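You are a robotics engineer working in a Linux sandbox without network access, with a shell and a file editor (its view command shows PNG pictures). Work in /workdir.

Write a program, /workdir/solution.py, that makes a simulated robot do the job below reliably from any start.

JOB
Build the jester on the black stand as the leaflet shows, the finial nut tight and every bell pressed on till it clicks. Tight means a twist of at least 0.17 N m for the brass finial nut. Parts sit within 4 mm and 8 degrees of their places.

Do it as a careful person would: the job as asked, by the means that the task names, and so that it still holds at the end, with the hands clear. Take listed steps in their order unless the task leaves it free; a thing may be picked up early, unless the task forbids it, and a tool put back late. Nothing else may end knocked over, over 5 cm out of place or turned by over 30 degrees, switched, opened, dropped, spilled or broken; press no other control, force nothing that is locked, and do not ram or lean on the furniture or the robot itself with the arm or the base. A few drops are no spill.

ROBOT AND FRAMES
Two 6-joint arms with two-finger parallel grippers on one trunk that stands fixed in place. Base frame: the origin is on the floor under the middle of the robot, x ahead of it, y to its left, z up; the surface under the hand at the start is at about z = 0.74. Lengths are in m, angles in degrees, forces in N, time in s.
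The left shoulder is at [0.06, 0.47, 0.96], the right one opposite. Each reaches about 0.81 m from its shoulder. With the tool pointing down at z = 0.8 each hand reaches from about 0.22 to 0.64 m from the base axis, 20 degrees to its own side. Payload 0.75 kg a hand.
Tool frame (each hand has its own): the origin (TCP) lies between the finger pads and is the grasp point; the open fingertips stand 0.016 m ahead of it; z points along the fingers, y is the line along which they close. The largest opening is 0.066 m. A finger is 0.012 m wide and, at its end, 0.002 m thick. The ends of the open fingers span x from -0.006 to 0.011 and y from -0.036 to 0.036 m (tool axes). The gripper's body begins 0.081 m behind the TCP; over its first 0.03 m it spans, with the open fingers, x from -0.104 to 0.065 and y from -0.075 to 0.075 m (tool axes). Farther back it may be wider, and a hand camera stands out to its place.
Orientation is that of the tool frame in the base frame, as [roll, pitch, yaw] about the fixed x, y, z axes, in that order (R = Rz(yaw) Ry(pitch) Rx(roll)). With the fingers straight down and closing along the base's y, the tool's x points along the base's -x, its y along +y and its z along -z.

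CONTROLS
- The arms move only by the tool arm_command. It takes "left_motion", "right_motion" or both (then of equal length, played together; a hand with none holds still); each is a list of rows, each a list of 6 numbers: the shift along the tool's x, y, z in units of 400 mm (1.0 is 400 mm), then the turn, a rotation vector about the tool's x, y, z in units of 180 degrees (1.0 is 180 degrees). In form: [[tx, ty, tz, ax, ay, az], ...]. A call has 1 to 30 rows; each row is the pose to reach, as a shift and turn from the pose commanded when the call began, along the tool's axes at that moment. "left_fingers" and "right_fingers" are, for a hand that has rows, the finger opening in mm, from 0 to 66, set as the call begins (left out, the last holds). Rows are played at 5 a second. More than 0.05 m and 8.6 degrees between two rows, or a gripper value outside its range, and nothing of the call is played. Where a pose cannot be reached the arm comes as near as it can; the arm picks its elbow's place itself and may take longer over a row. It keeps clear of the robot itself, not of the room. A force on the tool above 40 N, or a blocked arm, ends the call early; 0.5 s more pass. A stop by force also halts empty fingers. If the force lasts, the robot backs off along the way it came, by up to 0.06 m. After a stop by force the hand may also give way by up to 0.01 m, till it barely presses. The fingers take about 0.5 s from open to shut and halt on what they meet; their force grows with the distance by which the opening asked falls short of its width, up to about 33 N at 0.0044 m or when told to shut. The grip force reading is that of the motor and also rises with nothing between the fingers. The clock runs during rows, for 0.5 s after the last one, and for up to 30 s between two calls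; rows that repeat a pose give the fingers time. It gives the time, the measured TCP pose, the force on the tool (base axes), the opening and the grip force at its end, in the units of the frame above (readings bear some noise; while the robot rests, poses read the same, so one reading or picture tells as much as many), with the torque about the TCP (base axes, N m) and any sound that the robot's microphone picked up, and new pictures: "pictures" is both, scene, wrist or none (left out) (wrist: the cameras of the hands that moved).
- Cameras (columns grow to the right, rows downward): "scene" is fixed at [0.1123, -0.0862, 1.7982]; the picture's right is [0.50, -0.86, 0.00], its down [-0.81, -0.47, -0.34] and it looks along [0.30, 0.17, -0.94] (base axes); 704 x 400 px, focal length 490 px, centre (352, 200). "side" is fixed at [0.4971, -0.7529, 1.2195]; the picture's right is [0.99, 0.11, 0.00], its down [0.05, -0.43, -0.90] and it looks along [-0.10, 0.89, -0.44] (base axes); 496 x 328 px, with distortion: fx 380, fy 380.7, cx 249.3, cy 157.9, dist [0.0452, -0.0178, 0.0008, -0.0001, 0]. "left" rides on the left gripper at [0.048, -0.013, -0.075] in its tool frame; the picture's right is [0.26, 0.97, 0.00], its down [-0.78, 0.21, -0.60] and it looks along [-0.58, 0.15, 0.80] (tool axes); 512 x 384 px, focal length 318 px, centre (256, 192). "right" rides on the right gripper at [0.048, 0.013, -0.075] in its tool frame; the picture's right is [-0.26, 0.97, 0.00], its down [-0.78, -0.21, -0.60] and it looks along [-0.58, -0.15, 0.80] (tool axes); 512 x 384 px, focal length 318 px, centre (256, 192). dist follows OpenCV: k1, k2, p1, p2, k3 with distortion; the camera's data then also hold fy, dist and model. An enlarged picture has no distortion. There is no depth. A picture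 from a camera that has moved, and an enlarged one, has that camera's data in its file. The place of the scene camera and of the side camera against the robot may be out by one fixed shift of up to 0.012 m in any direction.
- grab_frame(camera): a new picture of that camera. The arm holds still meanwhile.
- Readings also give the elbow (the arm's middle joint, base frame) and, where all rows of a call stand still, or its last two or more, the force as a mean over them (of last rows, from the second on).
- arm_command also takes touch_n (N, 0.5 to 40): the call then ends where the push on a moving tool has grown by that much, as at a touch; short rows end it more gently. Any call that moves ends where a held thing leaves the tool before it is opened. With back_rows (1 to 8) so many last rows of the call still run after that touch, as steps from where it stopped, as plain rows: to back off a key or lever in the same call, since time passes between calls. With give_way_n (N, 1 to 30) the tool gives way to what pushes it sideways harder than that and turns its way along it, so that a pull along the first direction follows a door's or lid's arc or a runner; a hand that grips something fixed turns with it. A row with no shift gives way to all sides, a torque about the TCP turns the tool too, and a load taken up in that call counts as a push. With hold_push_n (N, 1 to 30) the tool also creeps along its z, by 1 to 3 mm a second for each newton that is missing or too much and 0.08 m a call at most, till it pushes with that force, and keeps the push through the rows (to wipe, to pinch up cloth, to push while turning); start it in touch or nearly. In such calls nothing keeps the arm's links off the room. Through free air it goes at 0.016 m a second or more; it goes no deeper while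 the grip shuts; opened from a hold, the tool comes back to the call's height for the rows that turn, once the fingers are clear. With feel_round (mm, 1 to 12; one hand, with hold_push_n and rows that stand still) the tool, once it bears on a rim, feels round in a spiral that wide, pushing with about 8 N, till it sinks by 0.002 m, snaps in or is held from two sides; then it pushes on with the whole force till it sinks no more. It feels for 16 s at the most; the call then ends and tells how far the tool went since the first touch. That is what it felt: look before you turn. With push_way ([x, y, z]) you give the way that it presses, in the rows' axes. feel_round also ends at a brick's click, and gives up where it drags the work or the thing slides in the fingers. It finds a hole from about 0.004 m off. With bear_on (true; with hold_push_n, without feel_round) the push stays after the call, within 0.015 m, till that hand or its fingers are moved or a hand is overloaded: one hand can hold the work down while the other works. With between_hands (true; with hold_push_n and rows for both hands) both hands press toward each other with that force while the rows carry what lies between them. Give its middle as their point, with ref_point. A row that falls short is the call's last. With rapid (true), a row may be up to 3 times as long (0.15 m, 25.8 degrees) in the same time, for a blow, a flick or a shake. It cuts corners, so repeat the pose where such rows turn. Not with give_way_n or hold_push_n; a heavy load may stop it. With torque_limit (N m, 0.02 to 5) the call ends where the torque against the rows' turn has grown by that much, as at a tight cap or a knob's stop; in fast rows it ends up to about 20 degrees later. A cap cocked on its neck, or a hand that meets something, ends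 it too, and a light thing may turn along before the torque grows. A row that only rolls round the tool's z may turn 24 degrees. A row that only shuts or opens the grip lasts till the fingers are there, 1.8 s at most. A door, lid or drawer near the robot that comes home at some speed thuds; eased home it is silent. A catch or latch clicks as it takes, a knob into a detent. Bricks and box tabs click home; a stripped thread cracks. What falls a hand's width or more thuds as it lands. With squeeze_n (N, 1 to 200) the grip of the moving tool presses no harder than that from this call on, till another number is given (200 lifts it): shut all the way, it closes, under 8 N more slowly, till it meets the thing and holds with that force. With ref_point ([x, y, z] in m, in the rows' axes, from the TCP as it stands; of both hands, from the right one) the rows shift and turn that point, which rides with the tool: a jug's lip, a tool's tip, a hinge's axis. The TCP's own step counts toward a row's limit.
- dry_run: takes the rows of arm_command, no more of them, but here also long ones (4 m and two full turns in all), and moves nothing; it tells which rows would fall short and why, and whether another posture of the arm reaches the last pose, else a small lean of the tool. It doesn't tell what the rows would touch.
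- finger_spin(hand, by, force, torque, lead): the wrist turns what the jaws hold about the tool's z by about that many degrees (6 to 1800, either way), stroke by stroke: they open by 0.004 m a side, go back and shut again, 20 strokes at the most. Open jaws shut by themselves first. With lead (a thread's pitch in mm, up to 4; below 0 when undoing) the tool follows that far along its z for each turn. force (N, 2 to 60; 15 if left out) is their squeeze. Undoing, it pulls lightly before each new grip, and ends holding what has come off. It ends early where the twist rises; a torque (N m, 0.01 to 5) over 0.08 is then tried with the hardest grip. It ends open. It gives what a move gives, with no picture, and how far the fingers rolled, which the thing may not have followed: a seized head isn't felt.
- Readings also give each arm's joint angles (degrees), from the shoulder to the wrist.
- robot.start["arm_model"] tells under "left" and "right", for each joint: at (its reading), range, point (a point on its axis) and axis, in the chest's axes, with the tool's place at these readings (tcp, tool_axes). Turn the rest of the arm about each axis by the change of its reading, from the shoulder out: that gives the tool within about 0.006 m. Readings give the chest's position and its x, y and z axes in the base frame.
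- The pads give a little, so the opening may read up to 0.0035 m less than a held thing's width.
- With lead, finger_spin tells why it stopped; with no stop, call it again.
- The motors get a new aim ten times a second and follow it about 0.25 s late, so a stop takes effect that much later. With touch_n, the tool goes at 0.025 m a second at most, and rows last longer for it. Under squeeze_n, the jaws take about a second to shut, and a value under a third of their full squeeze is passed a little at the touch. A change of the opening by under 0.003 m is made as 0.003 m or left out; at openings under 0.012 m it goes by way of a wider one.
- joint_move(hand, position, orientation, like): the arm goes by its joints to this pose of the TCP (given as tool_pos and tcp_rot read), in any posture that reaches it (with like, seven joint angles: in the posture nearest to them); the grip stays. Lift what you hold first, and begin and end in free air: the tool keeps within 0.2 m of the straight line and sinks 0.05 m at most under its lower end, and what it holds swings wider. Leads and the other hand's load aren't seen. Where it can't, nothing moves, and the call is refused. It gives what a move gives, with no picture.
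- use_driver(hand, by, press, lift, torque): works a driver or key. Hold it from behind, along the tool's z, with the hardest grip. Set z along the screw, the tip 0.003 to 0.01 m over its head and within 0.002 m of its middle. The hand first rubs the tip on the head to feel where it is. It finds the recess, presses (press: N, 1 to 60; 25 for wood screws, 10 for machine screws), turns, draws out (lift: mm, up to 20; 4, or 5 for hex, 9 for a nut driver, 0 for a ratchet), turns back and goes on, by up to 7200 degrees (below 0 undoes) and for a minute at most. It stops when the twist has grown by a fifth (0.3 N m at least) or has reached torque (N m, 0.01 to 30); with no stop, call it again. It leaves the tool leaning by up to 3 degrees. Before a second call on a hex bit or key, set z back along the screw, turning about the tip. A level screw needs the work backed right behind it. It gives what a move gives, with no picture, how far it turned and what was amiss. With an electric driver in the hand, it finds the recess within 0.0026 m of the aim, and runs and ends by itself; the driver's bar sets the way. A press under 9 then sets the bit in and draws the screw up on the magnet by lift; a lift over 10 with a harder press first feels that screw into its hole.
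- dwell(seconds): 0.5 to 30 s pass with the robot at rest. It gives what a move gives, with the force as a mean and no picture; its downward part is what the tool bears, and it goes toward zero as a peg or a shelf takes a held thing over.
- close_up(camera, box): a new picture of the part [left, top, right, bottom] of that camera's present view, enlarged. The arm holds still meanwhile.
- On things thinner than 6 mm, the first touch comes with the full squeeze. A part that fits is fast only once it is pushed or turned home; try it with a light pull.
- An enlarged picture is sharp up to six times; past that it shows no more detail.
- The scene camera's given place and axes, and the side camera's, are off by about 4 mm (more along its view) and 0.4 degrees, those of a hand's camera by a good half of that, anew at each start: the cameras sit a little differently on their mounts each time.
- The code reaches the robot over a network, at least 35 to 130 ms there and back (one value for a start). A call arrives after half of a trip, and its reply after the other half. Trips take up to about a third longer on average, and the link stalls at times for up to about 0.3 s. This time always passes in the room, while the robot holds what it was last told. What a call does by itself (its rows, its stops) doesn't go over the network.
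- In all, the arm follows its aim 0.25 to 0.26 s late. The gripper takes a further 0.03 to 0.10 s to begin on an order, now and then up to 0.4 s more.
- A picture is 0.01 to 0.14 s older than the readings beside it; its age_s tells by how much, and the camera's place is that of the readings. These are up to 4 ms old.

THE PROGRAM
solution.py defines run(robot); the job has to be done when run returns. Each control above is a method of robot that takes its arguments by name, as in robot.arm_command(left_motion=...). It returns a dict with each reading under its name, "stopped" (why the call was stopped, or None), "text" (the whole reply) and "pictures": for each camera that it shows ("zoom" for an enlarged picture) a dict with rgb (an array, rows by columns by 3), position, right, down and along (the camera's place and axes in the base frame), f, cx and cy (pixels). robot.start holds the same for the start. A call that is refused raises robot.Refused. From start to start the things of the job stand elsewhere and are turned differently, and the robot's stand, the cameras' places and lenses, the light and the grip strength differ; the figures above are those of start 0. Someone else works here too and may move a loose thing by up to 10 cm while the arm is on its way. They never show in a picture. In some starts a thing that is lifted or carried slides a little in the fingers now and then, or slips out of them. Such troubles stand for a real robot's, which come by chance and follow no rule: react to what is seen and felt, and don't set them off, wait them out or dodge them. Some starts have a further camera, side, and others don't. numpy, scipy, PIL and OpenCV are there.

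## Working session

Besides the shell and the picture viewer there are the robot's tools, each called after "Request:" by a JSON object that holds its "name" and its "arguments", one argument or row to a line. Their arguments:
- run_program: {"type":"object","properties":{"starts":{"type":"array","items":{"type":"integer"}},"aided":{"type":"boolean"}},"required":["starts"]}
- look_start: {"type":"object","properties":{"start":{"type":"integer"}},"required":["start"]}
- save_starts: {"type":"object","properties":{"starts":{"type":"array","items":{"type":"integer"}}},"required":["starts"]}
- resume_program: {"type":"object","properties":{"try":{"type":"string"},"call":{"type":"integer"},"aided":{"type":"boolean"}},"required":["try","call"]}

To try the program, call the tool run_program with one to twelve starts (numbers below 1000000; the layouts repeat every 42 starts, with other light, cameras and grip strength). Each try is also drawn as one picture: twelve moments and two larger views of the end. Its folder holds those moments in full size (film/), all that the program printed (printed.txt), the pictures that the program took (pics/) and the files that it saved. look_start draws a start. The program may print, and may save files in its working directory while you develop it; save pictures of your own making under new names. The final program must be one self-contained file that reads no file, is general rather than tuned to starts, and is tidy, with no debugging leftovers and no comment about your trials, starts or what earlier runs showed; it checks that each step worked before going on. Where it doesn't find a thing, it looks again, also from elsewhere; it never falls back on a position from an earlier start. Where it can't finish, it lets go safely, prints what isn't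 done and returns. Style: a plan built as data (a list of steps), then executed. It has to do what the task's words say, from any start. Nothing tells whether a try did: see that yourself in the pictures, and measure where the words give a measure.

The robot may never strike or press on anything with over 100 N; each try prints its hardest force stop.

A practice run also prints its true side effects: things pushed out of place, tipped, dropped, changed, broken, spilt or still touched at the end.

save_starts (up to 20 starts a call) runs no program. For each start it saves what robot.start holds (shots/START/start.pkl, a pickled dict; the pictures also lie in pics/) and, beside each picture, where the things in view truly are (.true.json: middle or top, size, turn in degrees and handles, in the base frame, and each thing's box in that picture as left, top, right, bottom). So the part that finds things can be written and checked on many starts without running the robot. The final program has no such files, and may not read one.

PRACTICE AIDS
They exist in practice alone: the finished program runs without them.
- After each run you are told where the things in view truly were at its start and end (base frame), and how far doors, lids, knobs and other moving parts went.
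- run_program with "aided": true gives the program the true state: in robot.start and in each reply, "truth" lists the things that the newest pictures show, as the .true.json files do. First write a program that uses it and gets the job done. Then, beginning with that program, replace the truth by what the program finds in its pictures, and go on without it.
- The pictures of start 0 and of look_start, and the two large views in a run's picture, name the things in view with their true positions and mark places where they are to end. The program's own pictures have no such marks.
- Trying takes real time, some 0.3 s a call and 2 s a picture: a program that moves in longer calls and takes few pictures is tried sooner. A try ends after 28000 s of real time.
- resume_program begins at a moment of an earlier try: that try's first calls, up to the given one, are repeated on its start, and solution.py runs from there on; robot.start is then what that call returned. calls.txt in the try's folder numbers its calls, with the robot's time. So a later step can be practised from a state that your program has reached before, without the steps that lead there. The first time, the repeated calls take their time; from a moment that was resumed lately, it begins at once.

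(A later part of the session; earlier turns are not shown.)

```bash
cd /workdir; cat src/f_arm.py src/g_bench.py
```

```text
# ---------------------------------------------------------------- driving an arm

STIFFNESS = np.array([160, 250, 230, 75, 75, 10])


class Arm:
    """Moves one arm along joint paths, making up for the friction in its joints."""

    def __init__(self, robot, side):
        self.robot, self.side = robot, side
        start = robot.start
        mount = inverse(self.read_pose(start)) @ stated_pose(start['pictures'][side])
        self.chain = Chain(start['arm_model'][side], np.round(start['chest position'], 3), mount)
        self.held = self.grip = None
        self.heard = ''
        self.note(start)
        self.aim = self.q
        self.lag = np.zeros(6)
        self.bias = np.zeros((2, 6))
        self.forward = np.ones(6, int)
        self.gain = np.ones(3)
        self.sightings = []

    def read_pose(self, reply):
        angles = Rotation.from_euler('xyz', reply[self.side + '_tcp_rot'], degrees=True)
        return frame(angles.as_rotvec(), reply[self.side + '_tool_pos'])

    def note(self, reply):
        self.reply = reply
        self.q = self.chain.read_joints(self.read_pose(reply))
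        self.width = reply[self.side + '_gripper_width']
        self.force = np.array(reply[self.side + '_force'])
        self.heard += str(reply.get('heard', ''))
        if self.held:
            self.held.pose = self.pose @ self.grip

    @property
    def pose(self):
        return self.chain.tool(self.q)

    def take_aim(self):
        """Commands the aim outright: rows only add to the commanded pose, which a row that falls short changes."""
        pose = self.chain.tool(self.aim, true=False)
        self.note(self.robot.joint_move(
            hand=self.side, position=origin(pose).tolist(), like=self.reply[self.side + '_joint angles'],
            orientation=Rotation.from_matrix(pose[:3, :3]).as_euler('xyz', degrees=True).tolist()))

    def play(self, aims, opening=None, **options):
        """Sends joint aims as rows."""
        aims = self.paced([self.aim] + list(aims), 0.045, 8 * DEG)
        if opening is not None:
            options[self.side + '_fingers'] = float(np.clip(opening / MM, 0, 66))
        for first in range(0, len(aims), 30):
            batch = aims[first:first + 30]
            moves = inverse(self.chain.tool(self.aim, true=False)) @ self.chain.tool(batch, true=False)
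            options[self.side + '_motion'] = np.hstack([origin(moves) / 0.4, rotvec_of(moves) / np.pi]).tolist()
            self.note(self.robot.arm_command(**options))
            self.aim = batch[-1]
            if self.reply['stopped']:
                self.aim, self.lag = self.q, np.zeros(6)
                raise Setback('the %s arm was stopped: %s' % (self.side, self.reply['stopped']))

    def paced(self, path, length, angle):
        """The path after its first point, in steps no longer than given."""
        steps = []
        for a, b in zip(path, path[1:]):
            poses = self.chain.tool(np.linspace(a, b, 9))
            pieces = 8 * gap(poses[:-1], poses[1:])
            count = max(norm(pieces[:, :3], axis=1).max() / length, norm(pieces[:, 3:], axis=1).max() / angle,
                        abs(b - a).max() / angle)
            steps.extend(np.linspace(a, b, int(count) + 2)[1:])
        return np.array(steps)

    def dead_band(self, q):
        """How far the aim leads each joint when it turns backward, and when it turns forward."""
        frames = self.chain.frames(q)
        load = norm(((origin(frames[3]) + origin(frames[6])) / 2 - self.chain.shoulder)[:2])
        return np.array([[-0.16, -0.9 - 3.1 * load, -0.75, -0.2, -0.18, -0.2],
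                         [0.16, -0.17, -0.05, 0.2, 0.18, 0.2]]) * DEG + self.bias

    @property
    def goal(self):
        """The joint angles last asked for."""
        return self.aim - self.lag

    def led(self, path):
        """Aims that make the joints follow the path in spite of their friction."""
        aims, last = [], self.goal
        for q in path:
            moving = abs(q - last) > 1e-5
            self.forward = np.where(moving, q > last, self.forward)
            self.lag = np.where(moving, self.dead_band(q)[self.forward, range(6)], self.lag)
            aims.append(q + self.lag)
            last = q
        return aims

    def follow(self, path, pace=0.04, **options):
        """Goes through the joint angles of the path, slowing down at each."""
        steps, last = [], self.goal
        for q in path:
            leg = np.r_[[last], self.paced([last, q], pace, 7 * DEG)]
            steps += list(leg[1:-1]) + [q + share * (leg[-2] - q) for share in (0.4, 0.1, 0)]
            last = q
        return self.play(self.led(steps + [last] * 2), **options)

    def line(self, end, count=4):
        """Joint angles along the straight way from the pose last asked for."""
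        start = self.chain.tool(self.goal)
        path = self.chain.joints(nudged(start, np.linspace(0, 1, count + 1)[1:, None] * gap(start, end)))
        if leeway(path).min() < -4 * DEG:
            raise Setback('the %s arm does not reach there' % self.side)
        return path

    def glide(self, end, pace=0.005, **options):
        path = self.line(end, int(norm(origin(end - self.chain.tool(self.goal))) / pace) + 2)
        easing = [path[-1] + share * (path[-2] - path[-1]) for share in (0.4, 0.1, 0)]
        return self.play(self.led(list(path[:-1]) + easing), **options)

    def slide(self, by, pace=0.005, **options):
        return self.glide(shift(by) @ self.chain.tool(self.goal), pace, **options)

    def fingers(self, opening, rows=4, **options):
        return self.play([self.aim] * rows, opening, **options)

    def top_up(self, pose):
        """Makes up for what the joints have stayed short of a pose."""
        if norm(carry(self.pose, FINGERTIP) - carry(pose, FINGERTIP)) > 0.7 * MM:
            short = self.goal - self.q
            self.lag = self.lag + short * ((short > 0) == self.forward)
            self.play([self.q + short + self.lag] * 2)

    def exert(self, q, point, wrench):
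        """Aims so far beyond a posture that a point of the tool, if held there, exerts this force and torque."""
        self.lag = self.dead_band(q)[self.forward, range(6)] + wrench @ self.chain.jacobian(q, point) / STIFFNESS
        self.play([q + self.lag] * 3)

    def ease(self):
        """Stops pushing and stays where it is."""
        self.lag = self.dead_band(self.q).mean(0)
        self.play([self.q + self.lag] * 2)

    def settle(self, pose, way, point=FINGERTIP, within=0.4 * MM, tries=5):
        """Closes in on a pose, each joint turning as it will further along the way, till a point is in line."""
        q, onward = self.chain.joints(shift([0 * way, 8 * MM * way]) @ pose)
        if leeway(q) < -4 * DEG:
            raise Setback('the %s arm does not reach there' % self.side)
        least = np.array([0.3, 0.3, 0.4, 0.7, 0.7, 0.8]) * DEG
        run_up = np.where(onward < q - 1e-6, -1, 1) * np.maximum(abs(onward - q), least)
        for _ in range(tries):
            start = list(self.paced([self.goal, q - 1.3 * run_up], 0.008, 4 * DEG))
            self.play(self.led(start + [q - run_up * share for share in (1.3, 1, 0.6, 0.3, 0.12, 0.03, 0, 0)]))
            self.bias[self.forward, range(6)] += np.clip(0.6 * (q - self.q), -0.3 * DEG, 0.3 * DEG)
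            miss = carry(self.pose, point) - carry(pose, point)
            if norm(np.cross(miss, way)) < within and abs(miss @ way) < 3 * within:
                break
        return miss

    def bodies(self, q=None, width=None):
        """The shapes of the fingers, the palm and the forearm, each with its pose."""
        frames = self.chain.frames(self.q if q is None else q)
        half = (self.width if width is None else width) / 2
        return ([(FINGERS[side], frames[6] @ shift(side * half * Y)) for side in FINGERS]
                + [(PALM, frames[6]), (FOREARM, frames[3] @ shift(-self.chain.fore * X))])


# ---------------------------------------------------------------- the bench: what is where, and free ways

class Room:
    """What one arm has to keep clear of."""

    def __init__(self, bench, arm, bodies=None):
        self.bench, self.arm = bench, arm
        bodies = bodies or bench.bodies(arm.held) + bench.other(arm).bodies()
        self.tree = cKDTree(np.concatenate([carry(pose, shape.skin) for shape, pose in bodies]), balanced_tree=False)

    def room_for(self, points):
        distances = self.tree.query(points, distance_upper_bound=0.045)[0]
        return np.minimum(distances, points[..., 2] - self.bench.floor(points)).min(-1)

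    def clearance(self, q, width, laden=False):
        """The least distance between the arm and anything else, for each of a stack of postures."""
        margins = (0, 0, 8 * MM, 18 * MM)
        rooms = [self.room_for(carry(pose, shape.skin)) - margin
                 for (shape, pose), margin in zip(self.arm.bodies(q, width), margins)]
        if laden and self.arm.held:
            load = thinned(self.arm.held.kind.shape.skin, 5 * MM)
            rooms.append(self.room_for(carry(self.arm.chain.tool(q) @ self.arm.grip, load)))
        return np.minimum(np.min(rooms, 0), 0.03)

    def route(self, goal):
        """A joint path to the goal that keeps well clear, except near its ends."""
        arm, chain, start, width = self.arm, self.arm.chain, self.arm.goal, self.arm.width
        ends = np.array([start, goal])
        end_rooms = self.clearance(ends, width, True) - 1.5 * MM

        def raised(q, level, drawn_in):
            pose = chain.tool(q, true=False)
            inward = unit((chain.shoulder - origin(pose)) * [1, 1, 0])
            lifted = shift(max(level - pose[2, 3], 0) * Z + drawn_in * inward) @ pose
            return np.clip(chain.read_joints(lifted), *JOINT_LIMITS)

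        def is_free(path):
            steps = arm.paced([start] + path, 0.015, 5 * DEG)
            for some in (steps[2::5], steps):
                travelled = abs((some[:, None] - ends) * [0.5, 0.5, 0.35, 0.15, 0.2, 0.03]).max(-1)
                needed = np.minimum(0.022, (end_rooms + 0.25 * travelled).min(1))
                if len(some) and (self.clearance(some, width, True) < needed).any():
                    return False
            return True

        paths = [[goal]]
        for drawn_in, level in itertools.product((0, 0.08, 0.2), (0.83, 0.88, 0.94, 1, 1.06, 1.14)):
            first, last = raised(start, level, drawn_in), raised(goal, level, drawn_in)
            paths += [[first, goal], [last, goal], [first, last, goal],
                      [raised(start, level, 0), first, last, raised(goal, level, 0), goal]]
        for path in paths:
            if is_free(path):
                return path
        raise Setback('the %s arm has no free way' % arm.side)


class Bench:
    """The robot, and all that is known of the things before it."""

    def __init__(self, robot):
        self.robot = robot
        self.arms = [Arm(robot, side) for side in ('left', 'right')]
        self.mat = np.eye(4)
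        self.things, self.phantoms = [], []

    def other(self, arm):
        return self.arms[arm is self.arms[0]]

    def nearest_arm(self, point):
        return min(self.arms, key=lambda arm: norm(point - arm.chain.shoulder))

    def those(self, kind):
        return [thing for thing in self.things if thing.kind is kind]

    def forget(self, thing):
        self.things.remove(thing)
        self.phantoms.append(thing)
        raise Setback('the %s is not where it was' % thing.kind.name)

    def move(self, thing, pose):
        """Notes a thing's new pose; what is fitted on it goes along."""
        for other in self.things:
            if other.host is thing:
                self.move(other, pose @ inverse(thing.pose) @ other.pose)
        thing.pose = pose

    def bodies(self, *without):
        return [thing.body for thing in self.things if thing not in without]

    def on_mat(self, points, margin=0.):
        return (abs(carry(inverse(self.mat), points)[..., :2]) < MAT_HALF - margin).all(-1)

    def floor(self, points):
        """The height of the arms' feet, of the robot's own bench, of the mat or of the table."""
        x, y = points[..., 0], abs(points[..., 1]) - self.arms[0].chain.shoulder[1]
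        return np.select([(x < 0.16) & (abs(y) < 0.095), x < 0.185, self.on_mat(points, -2 * MM)],
                         [1., 0.835, MAT_Z], TABLE_Z)

    def travel(self, arm, goal, opening=None):
        arm.follow(Room(self, arm).route(goal), 0.03 if arm.held else 0.04)
        if opening and abs(opening - arm.width) > 3 * MM:
            arm.fingers(opening)
        arm.take_aim()

    def make_way_for(self, arm):
        if not self.other(arm).held:
            self.park(self.other(arm))

    def park(self, arm):
        posture = np.array([np.copysign(35, arm.chain.shoulder[1]), -20, 105, 0, 85, 0]) * DEG
        if abs(arm.goal - posture).max() > 5 * DEG:
            self.travel(arm, posture)

    def shoot(self, arm, point=None, radius=None):
        """A picture from the hand's camera, enlarged to so much round a point if one is given."""
        chain = arm.chain
        if point is None:
            data = self.robot.grab_frame(camera=arm.side)['pictures'][arm.side]
        else:
            whole = Picture(self.robot.start['pictures'][arm.side], arm.pose @ chain.lens)
            half = np.clip(radius * whole.focal / norm(point - origin(whole.pose)) / whole.size[1], 1 / 12, 0.5)
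            half = np.round(half * 128) / 128 * whole.size
            middle = np.clip(np.round(whole.project(point)), half, whole.size - half)
            box = np.r_[middle - half, middle + half].astype(int).tolist()
            data = self.robot.close_up(camera=arm.side, box=box)['pictures']['zoom']
        arm.q = chain.read_joints(stated_pose(data) @ inverse(chain.mount))
        picture = Picture(data, arm.pose @ chain.lens, arm.gain)
        picture.hands = arm.bodies()[:2] + self.other(arm).bodies()
        return picture

    def sight_grid(self, arm):
        """Takes a whole picture and improves the arm's calibration by the grid in it."""
        chain, picture = arm.chain, self.shoot(arm)
        slope = chain.predict(arm.q)[1]
        expected = slope @ chain.covariance @ slope.T + READING_NOISE
        seen = locate_on_grid(picture, self.mat, expected)
        if seen:
            off = gap(picture.pose, seen[0])
            if off @ np.linalg.solve(expected + seen[1], off) < 150:
                arm.sightings.append((arm.q, *seen))
                chain.calibrate(arm.sightings)
                picture.pose = arm.pose @ chain.lens
        return picture

    def overlook(self, arm, point, roll, height=0.33):
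        """Brings the camera high over a point, as nearly as it can, the wrist rolled so far."""
        heading, tilt = lattice(range(-180, 180, 15), range(0, 41, 5)).T * DEG
        poses = tool_axes(heading + azimuth(point - arm.chain.shoulder), tilt, heading + roll)
        cameras = poses @ arm.chain.lens
        sights = swing(cameras, unit([0, -0.1, 1]))
        q = arm.chain.joints(shift(point + sights * height / sights[:, 2:] - origin(cameras)) @ poses)
        self.travel(arm, q[np.argmin(strain(q) + (np.arccos(-sights[:, 2]) / (20 * DEG)) ** 2)], FULLY_OPEN)

    def vantages(self, arm, point, distance, way):
        """Postures from which the camera looks at a point, the best for looking along the way first."""
        heading, tilt, roll = lattice(range(-180, 180, 20), range(0, 61, 10), range(-135, 181, 45)).T * DEG
        poses = tool_axes(heading + azimuth(point - arm.chain.shoulder), tilt, roll)
        sight = distance * unit([0, -0.33, 1])
        poses = shift(point - carry(poses @ arm.chain.lens, sight)) @ poses
        q = arm.chain.joints(poses)
        astray = np.arccos(np.clip(swing(poses @ arm.chain.lens, unit(sight)) @ unit(way), -1, 1))
        costs = strain(q) + (astray / (18 * DEG)) ** 2 + 0.1 * norm(q - arm.goal, axis=1)
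        order = np.argsort(costs)[:min(60, np.isfinite(costs).sum())]
        return q[order], costs[order]

    def view(self, arm, thing, way, point, radius):
        """Brings the camera to where it sees so much of a thing round a point; takes a whole and a close picture."""
        probes = carry(thing.pose, thing.kind.shape.skin)
        probes = probes[norm(probes - point, axis=1) < radius]
        probes = probes[::len(probes) // 40 + 1]
        room, options = Room(self, arm), []
        for farther in (0, 0.05, 0.11):
            for q, cost in zip(*self.vantages(arm, point, 0.14 + radius + farther, way)):
                cost += 12 * farther
                if options and cost > min(option[0] for option in options):
                    break
                if room.clearance(q, FULLY_OPEN) > 0.012:
                    camera = Picture(self.robot.start['pictures'][arm.side], arm.chain.predict(q)[0])
                    depths = nearest_faces(camera, self.bodies(thing), camera.project(probes))[0]
                    options.append((cost + 15 * np.mean(depths < carry(inverse(camera.pose), probes)[:, 2] - 0.01), q))
        if not options:
            raise Setback('the %s camera cannot get a view of the %s' % (arm.side, thing.kind.name))
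        self.travel(arm, min(options, key=lambda option: option[0])[1], FULLY_OPEN)
        return self.sight_grid(arm), self.shoot(arm, point, radius)

    def views(self, arm, thing, tilt=35, point=None, radius=None):
        """The whole and the close pictures of a thing from two sides."""
        point = thing.middle if point is None else point
        radius = radius or thing.kind.shape.radius + 10 * MM
        self.make_way_for(arm)
        ways = swing(tool_axes(azimuth(point - arm.chain.shoulder) + np.array([-48, 48]) * DEG, tilt * DEG), Z)
        return zip(*[self.view(arm, thing, way, point, radius) for way in ways])

    def refit(self, thing, freedom, pictures):
        return fit(*thing.body, freedom, pictures, self.bodies(thing))
```

```bash
cd /workdir; cat src/h_search.py src/i_handling.py src/j_survey.py
```

```text
# ---------------------------------------------------------------- finding things

SEARCHED = np.array([[-0.185, -0.66], [0.36, 0.6]])


def attitudes(kind, lean):
    """Turns that cover the ways in which a kind of thing may lie, if it leans no more than so far."""
    spins = [0] if kind.symmetry == ROUND else range(0, 360 // kind.symmetry, 30 if lean else 10)
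    leans = [(0, 0)] + list(itertools.product(range(0, 360, 30), range(30, lean + 1, 30)))
    heading, tilt, spin = np.array([way + (spin,) for way in leans for spin in spins]).T * DEG
    return turn(Z, heading) @ turn(Y, tilt) @ turn(Z, spin)


def distinct(poses, count, degrees):
    """The first so many poses that differ in their turn."""
    chosen = []
    while len(poses) and len(chosen) < count:
        chosen.append(poses[0])
        poses = poses[norm(gap(poses[0], poses)[:, 3:], axis=1) > degrees * DEG]
    return np.array(chosen)


def play_of(kind, metres, degrees, tilting=True):
    """The sizes of the likely shifts and turns of a resting thing, in its own axes."""
    tilt = min(degrees, kind.lean / 2) * tilting
    return [metres, metres, metres * tilt / degrees], [tilt, tilt, degrees * (kind.symmetry != ROUND)]


def look_alikes(kind, pose):
    """The poses that may be taken for this one from afar."""
    middle = kind.shape.middle
    if kind.symmetry == ROUND:
        return shift(carry(pose, middle)) @ attitudes(kind, kind.lean) @ shift(-middle)
    if kind in HORNS:
        roll, flip = lattice(range(0, 360, 45), [0, 180]).T * DEG
        heart = HORN_PIN * MM / 2
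        return pose @ shift(heart) @ turn(unit(heart), roll) @ turn(Y, flip) @ shift(-heart)
    return pose @ turn(Z, np.arange(0, 360 / kind.symmetry, 15) * DEG)


def best_fit(kind, poses, metres, degrees, pictures, others):
    fits = [fit(kind.shape, pose, free(*play_of(kind, metres, degrees), pose, swing(pose, kind.shape.middle)),
                pictures, others) for pose in poses]
    return max(fits, key=lambda f: f.share ** 2 * f.length * (1.15 if f.pose[2, 2] > 0.98 else 1))


class Search:
    """Finds things by their paints in whole pictures, leaving out what is known already."""

    def __init__(self, bench, pictures):
        self.bench, self.pictures = bench, pictures
        self.votes = [self.paint_votes(picture) for picture in pictures]
        for thing in bench.things:
            self.explain(thing)

    def paint_votes(self, picture):
        """For each paint and pixel, whether a thing of that paint is there (100), is not (-100) or is hidden (0)."""
        places = picture.on_level(picture.pixels(1), MAT_Z).reshape(picture.rgb.shape)
        plan = carry(inverse(self.bench.mat), places)[..., :2]
        seen = ~picture.covered(picture.hands) & (plan[..., 0] > SEARCHED[0, 0])
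        colours = picture.blurred(1.4)
        logs = np.log(colours + 12)
        surroundings = cv2.medianBlur(np.minimum(colours * 0.7, 255).astype(np.uint8), 45) / 0.7
        foreign = np.ones(seen.shape)
        for ground in (self.bench.on_mat(places, -10 * MM), ~self.bench.on_mat(places, 3 * MM)):
            near = ground & seen & (abs(plan) < MAT_HALF + 0.06).all(-1)
            if near.any():
                change = logs[ground] - np.median(logs[near], 0)
                foreign[ground] *= np.maximum(ramp(np.ptp(change, axis=1), 0.1, 0.2),
                                              ramp(abs(change[:, 1] + 0.1), 0.35, 0.5))
        foreign = np.maximum(foreign, ramp(norm(logs - np.log(surroundings + 12), axis=-1), 0.12, 0.3))
        likeness = likenesses(colours) * foreign
        light, patch = logs[..., 1], np.ones((9, 9))
        glints = cv2.morphologyEx(light, cv2.MORPH_CLOSE, patch) - cv2.morphologyEx(light, cv2.MORPH_OPEN, patch)
        likeness[SILVER] = ramp(cv2.dilate(glints, patch), 0.2, 0.4) * ramp(np.ptp(logs, axis=-1), 0.4, 0.25)
        return ((200 * likeness - 100) * seen).astype(np.int8)

    def explain(self, thing):
        """Takes away the votes where a thing is, but for those of a horn that may lie on it."""
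        for picture, votes in zip(self.pictures, self.votes):
            covered = picture.covered([thing.body])
            for paint in PAINTS:
                horn = paint in (RED, GREEN) and paint != thing.kind.paint
                votes[paint, covered] = np.maximum(votes[paint, covered], -40) if horn else 0

    def poll(self, paint, points):
        """Each picture's votes for a paint at a stack of points."""
        for picture, votes in zip(self.pictures, self.votes):
            uv = picture.project(points)
            columns, rows = np.moveaxis(np.clip(uv + 0.5, 0, picture.size - 1).astype(int), -1, 0)
            yield picture, votes[paint, rows, columns] * picture.shows(uv, 0) / 100

    def places(self, kind, height):
        """Places where the pictures agree on a patch of the kind's paint, the clearest first."""
        cell = 4 * MM
        xs, ys = (np.arange(low, high, cell) for low, high in SEARCHED.T)
        found = []
        for level in (0.003, 0.02, 0.045) if kind in HORNS else (height,):
            points = carry(self.bench.mat, np.stack(np.broadcast_arrays(xs[:, None], ys, level), -1))
            votes = np.array([votes for _, votes in self.poll(kind.paint, points)])
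            width = np.clip(0.25 * kind.shape.radius, 4 * MM, 20 * MM) / cell
            ayes, cast = (cv2.GaussianBlur(v.sum(0), (0, 0), width) for v in (np.maximum(votes, 0), abs(votes)))
            shares = ayes / (cast + 0.7)
            shares -= 0.8 * cv2.GaussianBlur(shares, (0, 0), 4 * width)
            peaks = (shares > 0.12) & (shares >= cv2.dilate(shares, np.ones((5, 5))))
            found += zip(shares[peaks], points[peaks])
        return [point for _, point in sorted(found, key=lambda place: -place[0])]

    def match(self, kind, poses, count, tilting):
        """Moves the most promising poses about till the shape's paints cover most votes."""
        shape, random = kind.shape, np.random.default_rng(0)
        paints = shape.paints[shape.skin_faces]
        picked = random.choice(np.nonzero((paints == kind.paint) | (kind.lean > 90))[0], 200)
        points, normals = shape.skin[picked], shape.normals[shape.skin_faces[picked]]
        paints = np.where(np.isin(paints[picked], (kind.paint, DARK)), paints[picked], ANY)

        def marks(poses):
            places, facing, total = carry(poses, points), swing(poses, normals), 0
            for picture, votes in self.poll(paints, places):
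                sights = origin(picture.pose) - places
                total = total + (votes * np.maximum(dot(facing, sights), 0) / dot(sights, sights) ** 1.5).sum(-1)
            return total

        poses = distinct(poses[np.argsort(-marks(poses))], 3 * count, 40 if kind.lean > 90 else 5)
        metres, degrees = play_of(kind, 0.08 * shape.radius, 10, tilting)
        for scale in (1, 0.8, 0.6, 0.4, 0.25):
            steps = np.r_[[np.zeros(6)], random.normal(size=(30, 6))] * scale
            moves = frame(steps[:, 3:] * degrees * DEG, steps[:, :3] * metres + shape.middle) @ shift(-shape.middle)
            trials = poses[:, None] @ moves
            results = marks(trials)
            poses = trials[range(len(poses)), results.argmax(1)]
        return distinct(poses[np.argsort(-results.max(1))], count, 25)

    def candidate(self, kind, place, heart):
        """The best fit of a kind of thing whose paint has its heart near a place."""
        upright = shift(np.r_[place[:2], self.bench.floor(place) + heart[2]]) @ attitudes(kind, 0) @ shift(-heart)
        if kind is LEAFLET:
            x, y, yaw = lattice(np.arange(0.17, 0.33, 0.02), np.arange(-0.3, 0.31, 0.03), range(-24, 25, 8)).T
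            upright = self.bench.mat @ shift(np.c_[x, y, 0 * x + TABLE_Z - MAT_Z]) @ turn(Z, yaw * DEG)
        if kind.symmetry == ROUND:
            poses = upright
        elif kind in HORNS:
            poses = self.match(kind, shift(place) @ attitudes(kind, kind.lean) @ shift(-heart), 5, True)
        else:
            poses = self.match(kind, upright, 2, False)
        if kind is HEAD:
            poses = np.r_[poses, self.match(kind, shift(place) @ attitudes(kind, kind.lean) @ shift(-heart), 2, True)]
        pictures = [picture for picture, vote in self.poll(kind.paint, place) if vote or kind.shape.radius > 0.03]
        return best_fit(kind, poses, 3.5 * MM, 5, pictures, self.bench.bodies())

    def find(self, kind):
        """Adds the likeliest further thing of a kind to the bench, if there is one."""
        heart = kind.shape.skin[kind.shape.paints[kind.shape.skin_faces] == kind.paint].mean(0)
        tried, fits = [], []
        for place in self.places(kind, heart[2]):
            if len(tried) < 5 and all(norm(place - other) > 15 * MM for other in tried):
                tried.append(place)
                fits.append(self.candidate(kind, place, heart))
                for phantom in self.bench.phantoms:
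                    if phantom.kind is kind and norm(origin(phantom.pose - fits[-1].pose)) < 12 * MM:
                        fits[-1].share *= 0.7
                if fits[-1].share > 0.55 * kind.clarity:
                    break
        best = max(fits, key=lambda f: f.share, default=None)
        if best and best.share > 0.25 * kind.clarity:
            self.bench.things.append(Thing(kind, best.pose))
            self.explain(self.bench.things[-1])


# ---------------------------------------------------------------- choosing grasps

LIFT = 0.03
STAND_OFF = 0.045
LEAST_ROOM = 0.6 * MM
DETOUR = 3.


def backed(pose, distance):
    return pose @ shift(-np.multiply.outer(distance, Z))


def spins(count):
    return turn(Z, np.arange(count) * 2 * np.pi / count)


def cheapest(options):
    return min(options, key=lambda option: option[0])


def present_grasp(arm):
    width = np.array([arm.width + 2 * MM])
    return Grasps(inverse(arm.grip)[None], width, np.minimum(width + 7 * MM, FULLY_OPEN), np.zeros(1))


def rough_strain(arm, tools):
    """The strain of a stack of tool poses, quickly reckoned; infinite where the palm would be in the table."""
    strains = np.full(tools.shape[:-2], np.inf)
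    lowest = (tools[..., 2, :3] @ PALM.quads[:, 0].T).min(-1) + tools[..., 2, 3]
    wrists = origin(tools) - arm.chain.hand * tools[..., :3, 2] - arm.chain.shoulder
    possible = (lowest > TABLE_Z + 6 * MM) & (norm(wrists, axis=-1) < arm.chain.upper + arm.chain.fore + 0.03)
    if possible.any():
        strains[possible] = strain(arm.chain.joints(tools[possible], rounds=1))
    return strains


class Holds:
    """How well an arm can hold a thing by each of some grasps, at any of some poses and lifted from there."""

    def __init__(self, bench, arm, thing, grasps, poses, rise):
        self.arm, self.rise, self.room = arm, rise, Room(bench, arm, bench.bodies(thing))
        self.grasps, self.poses = grasps, np.reshape(poses, (-1, 4, 4))
        tools = self.poses[:, None] @ grasps.frame
        self.strains = (rough_strain(arm, tools) + rough_strain(arm, shift(rise * Z) @ tools)) / 2
        for side in FINGERS:
            n, k = np.nonzero(self.strains < np.inf)
            fingers = tools[n, k] @ shift(side * grasps.opening[k, None] / 2 * Y)
            touching = self.room.room_for(carry(fingers, thinned(FINGERS[side].points, 8 * MM))) < LEAST_ROOM
            self.strains[n[touching], k[touching]] = np.inf
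        self.costs = self.strains.min(0)
        self.cramps = {}

    def cramp(self, tool, grasp):
        """The cost of the nearness of other things to the hand; infinite if it would touch them."""
        lifts = shift(np.linspace(0, self.rise, int(self.rise / 0.015) + 2)[:, None] * Z) @ tool
        q = self.arm.chain.joints(np.r_[backed(tool, np.array([0, 0.01, 0.025, STAND_OFF])), lifts])
        room = self.room.clearance(q[:4], grasp.opening).min() if leeway(q).min() > 0 else 0
        if room > LEAST_ROOM:
            room = min(room, self.room.clearance(q[4:], grasp.width).min())
        return 3 * MM / (room + MM) if room > LEAST_ROOM else np.inf

    def best(self, k):
        """The least cost of holding by one grasp, and the pose for it."""
        best = np.inf, None
        for n in np.argsort(self.strains[:, k]):
            if self.strains[n, k] + 0.2 >= best[0]:
                break
            tool = self.poses[n] @ self.grasps.frame[k]
            key = tuple(np.round(tool.ravel(), 4))
            if key not in self.cramps:
                self.cramps[key] = self.cramp(tool, self.grasps[k])
            best = cheapest([best, (self.strains[n, k] + self.cramps[key], self.poses[n])])
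        return best


def best_grasp(*holds, patience=300):
    """The cost of the grasp that suits all the holds best, and that grasp."""
    least = holds[0].grasps.cost + sum(hold.costs for hold in holds)
    best = np.inf, None
    for k in np.argsort(least)[:patience]:
        cost = least[k]
        if cost + 0.3 >= best[0]:
            break
        for hold in holds:
            cost = cost + hold.best(k)[0] - hold.costs[k] if cost < best[0] else np.inf
        best = cheapest([best, (cost, holds[0].grasps[k])])
    return best


class Meeting:
    """How well a thing held by each of some grasps can be passed in the air to the hand that is to seat it."""

    def __init__(self, bench, thing, grasps, puts):
        self.bench, self.thing, self.grasps, self.puts = bench, thing, grasps, puts
        self.taker, self.giver = puts.arm, bench.other(puts.arm)
        places = lattice([bench.mat[0, 3] - 0.12], [-0.09, 0, 0.07], [MAT_Z + 0.11])
        turns = attitudes(thing.kind, 90) @ shift(-thing.kind.shape.middle)
        self.poses = (shift(places)[:, None] @ turns).reshape(-1, 4, 4)
        self.takes = []
        for k in np.argsort(puts.grasps.cost + puts.costs)[np.unique(np.geomspace(1, 600, 70).astype(int)) - 1]:
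            take, cost = puts.grasps[k], puts.best(k)[0]
            if cost < np.inf:
                self.takes.append((cost + take.cost + rough_strain(self.taker, self.poses @ take.frame), take))
        self.costs = np.full(len(grasps.cost), min((costs.min() for costs, _ in self.takes), default=np.inf) + 2)

    def best(self, k):
        """The least cost for one grasp of the giver's, the thing's pose at the meeting, and the taker's grasp."""
        given = self.grasps.frame[k]
        hand, strains = cKDTree(carry(given, HAND)), rough_strain(self.giver, self.poses @ given)
        options = []
        for costs, take in self.takes:
            if norm(carry(given, FINGERTIP) - carry(take.frame, FINGERTIP)) > 15 * MM:
                apart = hand.query(carry(take.frame, HAND), distance_upper_bound=0.02)[0].min()
                if apart > 5 * MM:
                    totals = costs + strains + 8 * MM / apart
                    options += [(totals[n], self.poses[n], take) for n in np.argsort(totals)[:4] if totals[n] < np.inf]
        for cost, pose, take in sorted(options, key=lambda option: option[0])[:12]:
            giving = self.giver.chain.joints(backed(pose @ given, np.array([0, STAND_OFF])))
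            taking = self.taker.chain.joints(backed(pose @ take.frame, np.array([0, STAND_OFF])))
            others, offering = self.bench.bodies(self.thing), self.giver.bodies(giving[0])[2:]
            if (min(leeway(giving).min(), leeway(taking).min()) > 0
                    and self.puts.room.room_for(carry(pose, self.thing.kind.shape.skin)) > 0.02
                    and Room(self.bench, self.giver, others).clearance(giving, 0.03).min() > 0.02
                    and Room(self.bench, self.taker, others + offering).clearance(taking, 0.03).min() > 0.02):
                return cost, pose, take
        return np.inf, None, None


def resting_poses(bench, thing, arms):
    """Ways to set a thing down where the mat is free and the arms reach it: as it should stand, and as it lay."""
    shape = thing.kind.shape
    spots = carry(bench.mat, lattice(np.arange(-0.15, 0.151, 0.015), np.arange(-0.39, 0.391, 0.015), [0]))
    taken = cKDTree(np.concatenate([carry(pose, other.skin)[:, :2] for other, pose in bench.bodies(thing)]))
    room = (taken.query(spots[:, :2])[0] - shape.radius) * bench.on_mat(spots, 0.025 + shape.radius / 2)
    costs = 0.05 / np.clip(room, 1e-6, 0.08) + sum((norm(spots - arm.chain.shoulder, axis=1) / 0.6) ** 6 for arm in arms)
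    spot = spots[costs.argmin()]

    def set_down(turns):
        low = swing(turns, shape.skin)[..., 2].min(-1)
        return shift(spot - swing(turns, shape.middle) * [1, 1, 0] - low[:, None] * Z) @ turns

    if thing.kind in HORNS:
        return [set_down(np.concatenate([spins(ROUND) @ turn(X, side * np.pi / 2) for side in (1, -1)]))]
    toward = azimuth(arms[-1].chain.shoulder - spot) - azimuth(thing.lay[:3, 2])
    return [set_down(spins(ROUND))] + [set_down(turn(Z, toward + np.arange(-far, far + 1, 15) * DEG)
                                                @ frame(rotvec_of(thing.lay))) for far in (30, 90, 180)]


# ---------------------------------------------------------------- looking over the bench

OUTLOOKS = {'left': [(0, 0.2, 0), (-0.04, 0.33, 80), (0.04, 0.3, 155), (-0.05, 0.08, -80), (0.03, 0.25, -155),
                     (0.02, -0.05, 40)],
            'right': [(-0.04, -0.1, 0), (0.12, -0.2, 80), (0.05, -0.3, 155), (-0.05, -0.33, -80),
                      (-0.03, -0.17, -155), (0.12, -0.38, -40)]}
STOCK = [RACK, LEAFLET, STAND, RUFF, FRILL, CROWN, HEAD, *HORNS * 2, NUT] + [GOLD_BELL] * 4 + [SILVER_BELL] * 4


def locate_mat(bench):
    for arm in bench.arms:
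        arm.take_aim()
        bench.park(arm)
    shots = [reply['pictures']['scene'] for reply in (bench.robot.start, bench.robot.grab_frame(camera='scene'))]
    between_arms = lattice(np.arange(0.36, 0.58, 0.01), np.arange(-0.2, 0.3, 0.01), [MAT_Z])
    gain = Picture(shots[1], stated_pose(shots[1])).balance(between_arms)
    bench.mat, share = find_mat([Picture(shot, stated_pose(shot), gain) for shot in shots])
    if share < 0.3:
        raise Setback('the mat is not in sight')


def calibrate(bench, arm):
    """Calibrates an arm on the mat's grid and its camera on its fingers; returns the pictures taken."""
    chain, pictures, postures = arm.chain, [], []
    for x, y, roll in OUTLOOKS[arm.side]:
        bench.overlook(arm, carry(bench.mat, [x, y, 0]), roll * DEG)
        if not pictures:
            places = lattice(np.arange(-0.14, 0.14, 0.005), np.arange(-0.38, 0.38, 0.005), [0])
            arm.gain = arm.gain * bench.shoot(arm).balance(carry(bench.mat, places))
        pictures.append(bench.sight_grid(arm))
        postures.append(arm.q)
    if len(arm.sightings) < 4:
        raise Setback('the %s camera does not make out the grid' % arm.side)
    from_tool = [Picture(picture.data, chain.mount, arm.gain, slack=0.) for picture in pictures]
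    fingers = fit(OPEN, np.eye(4), free(2 * MM, 0.25, about=origin(chain.mount)), from_tool)
    chain.fix_camera(inverse(fingers.pose) @ chain.mount)
    chain.calibrate(arm.sightings)
    for picture, q in zip(pictures, postures):
        picture.pose, picture.hands[:2] = chain.predict(q)[0], arm.bodies(q)[:2]
    bench.park(arm)
    return pictures


def survey(bench):
    locate_mat(bench)
    take_stock(bench, [picture for arm in bench.arms for picture in calibrate(bench, arm)])


def take_stock(bench, pictures):
    """Looks in the pictures for all the things that are not known."""
    search = Search(bench, pictures)
    for number, kind in enumerate(STOCK):
        if len(bench.those(kind)) == STOCK[:number].count(kind):
            search.find(kind)


def look_for(bench, kind):
    """Looks round the place where a kind of thing was last missed, then ever wider, till a loose one is known."""
    missed = [thing.middle for thing in bench.phantoms if thing.kind is kind]
    rounds = [missed[-1] + np.c_[ring_of(0.06, 4), [0] * 4]] if missed else []
    rounds += [carry(bench.mat, lattice(xs, ys, [0])) for xs, ys in
               (([-0.07, 0.12], np.linspace(-0.4, 0.4, 6)), ([-0.1, 0.05, 0.2], np.linspace(-0.52, 0.48, 7)))]
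    for points in rounds:
        pictures = []
        for number, point in enumerate(sorted(points, key=lambda point: point[1])):
            arm = bench.nearest_arm(point)
            bench.make_way_for(arm)
            bench.overlook(arm, np.r_[point[:2], MAT_Z], wrapped(2.2 * number, 5.2))
            pictures.append(bench.sight_grid(arm))
        take_stock(bench, pictures)
        if any(not thing.host for thing in bench.those(kind)):
            return
    raise Setback('no %s is in sight' % kind.name)


def inspect(bench, thing):
    """Finds out from close by just how a loose thing lies; forgets it if it is not there."""
    kind, arm, supposed = thing.kind, bench.nearest_arm(thing.middle), thing.pose
    for _ in range(3):
        before, others = thing.middle, bench.bodies(thing)
        _, pictures = bench.views(arm, thing)
        seen = best_fit(kind, [thing.pose], 4 * MM, 8, pictures, others)
        for _ in range(1 + (kind in HORNS)):
            seen = best_fit(kind, look_alikes(kind, seen.pose), 2.5 * MM, 12, pictures, others)
        if seen.share < 0.25 * kind.clarity:
            break
        thing.pose = seen.pose
        if seen.share > 0.62 * kind.clarity and norm(thing.middle - before) < 6 * MM:
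            return
    thing.pose = supposed
    bench.forget(thing)
```

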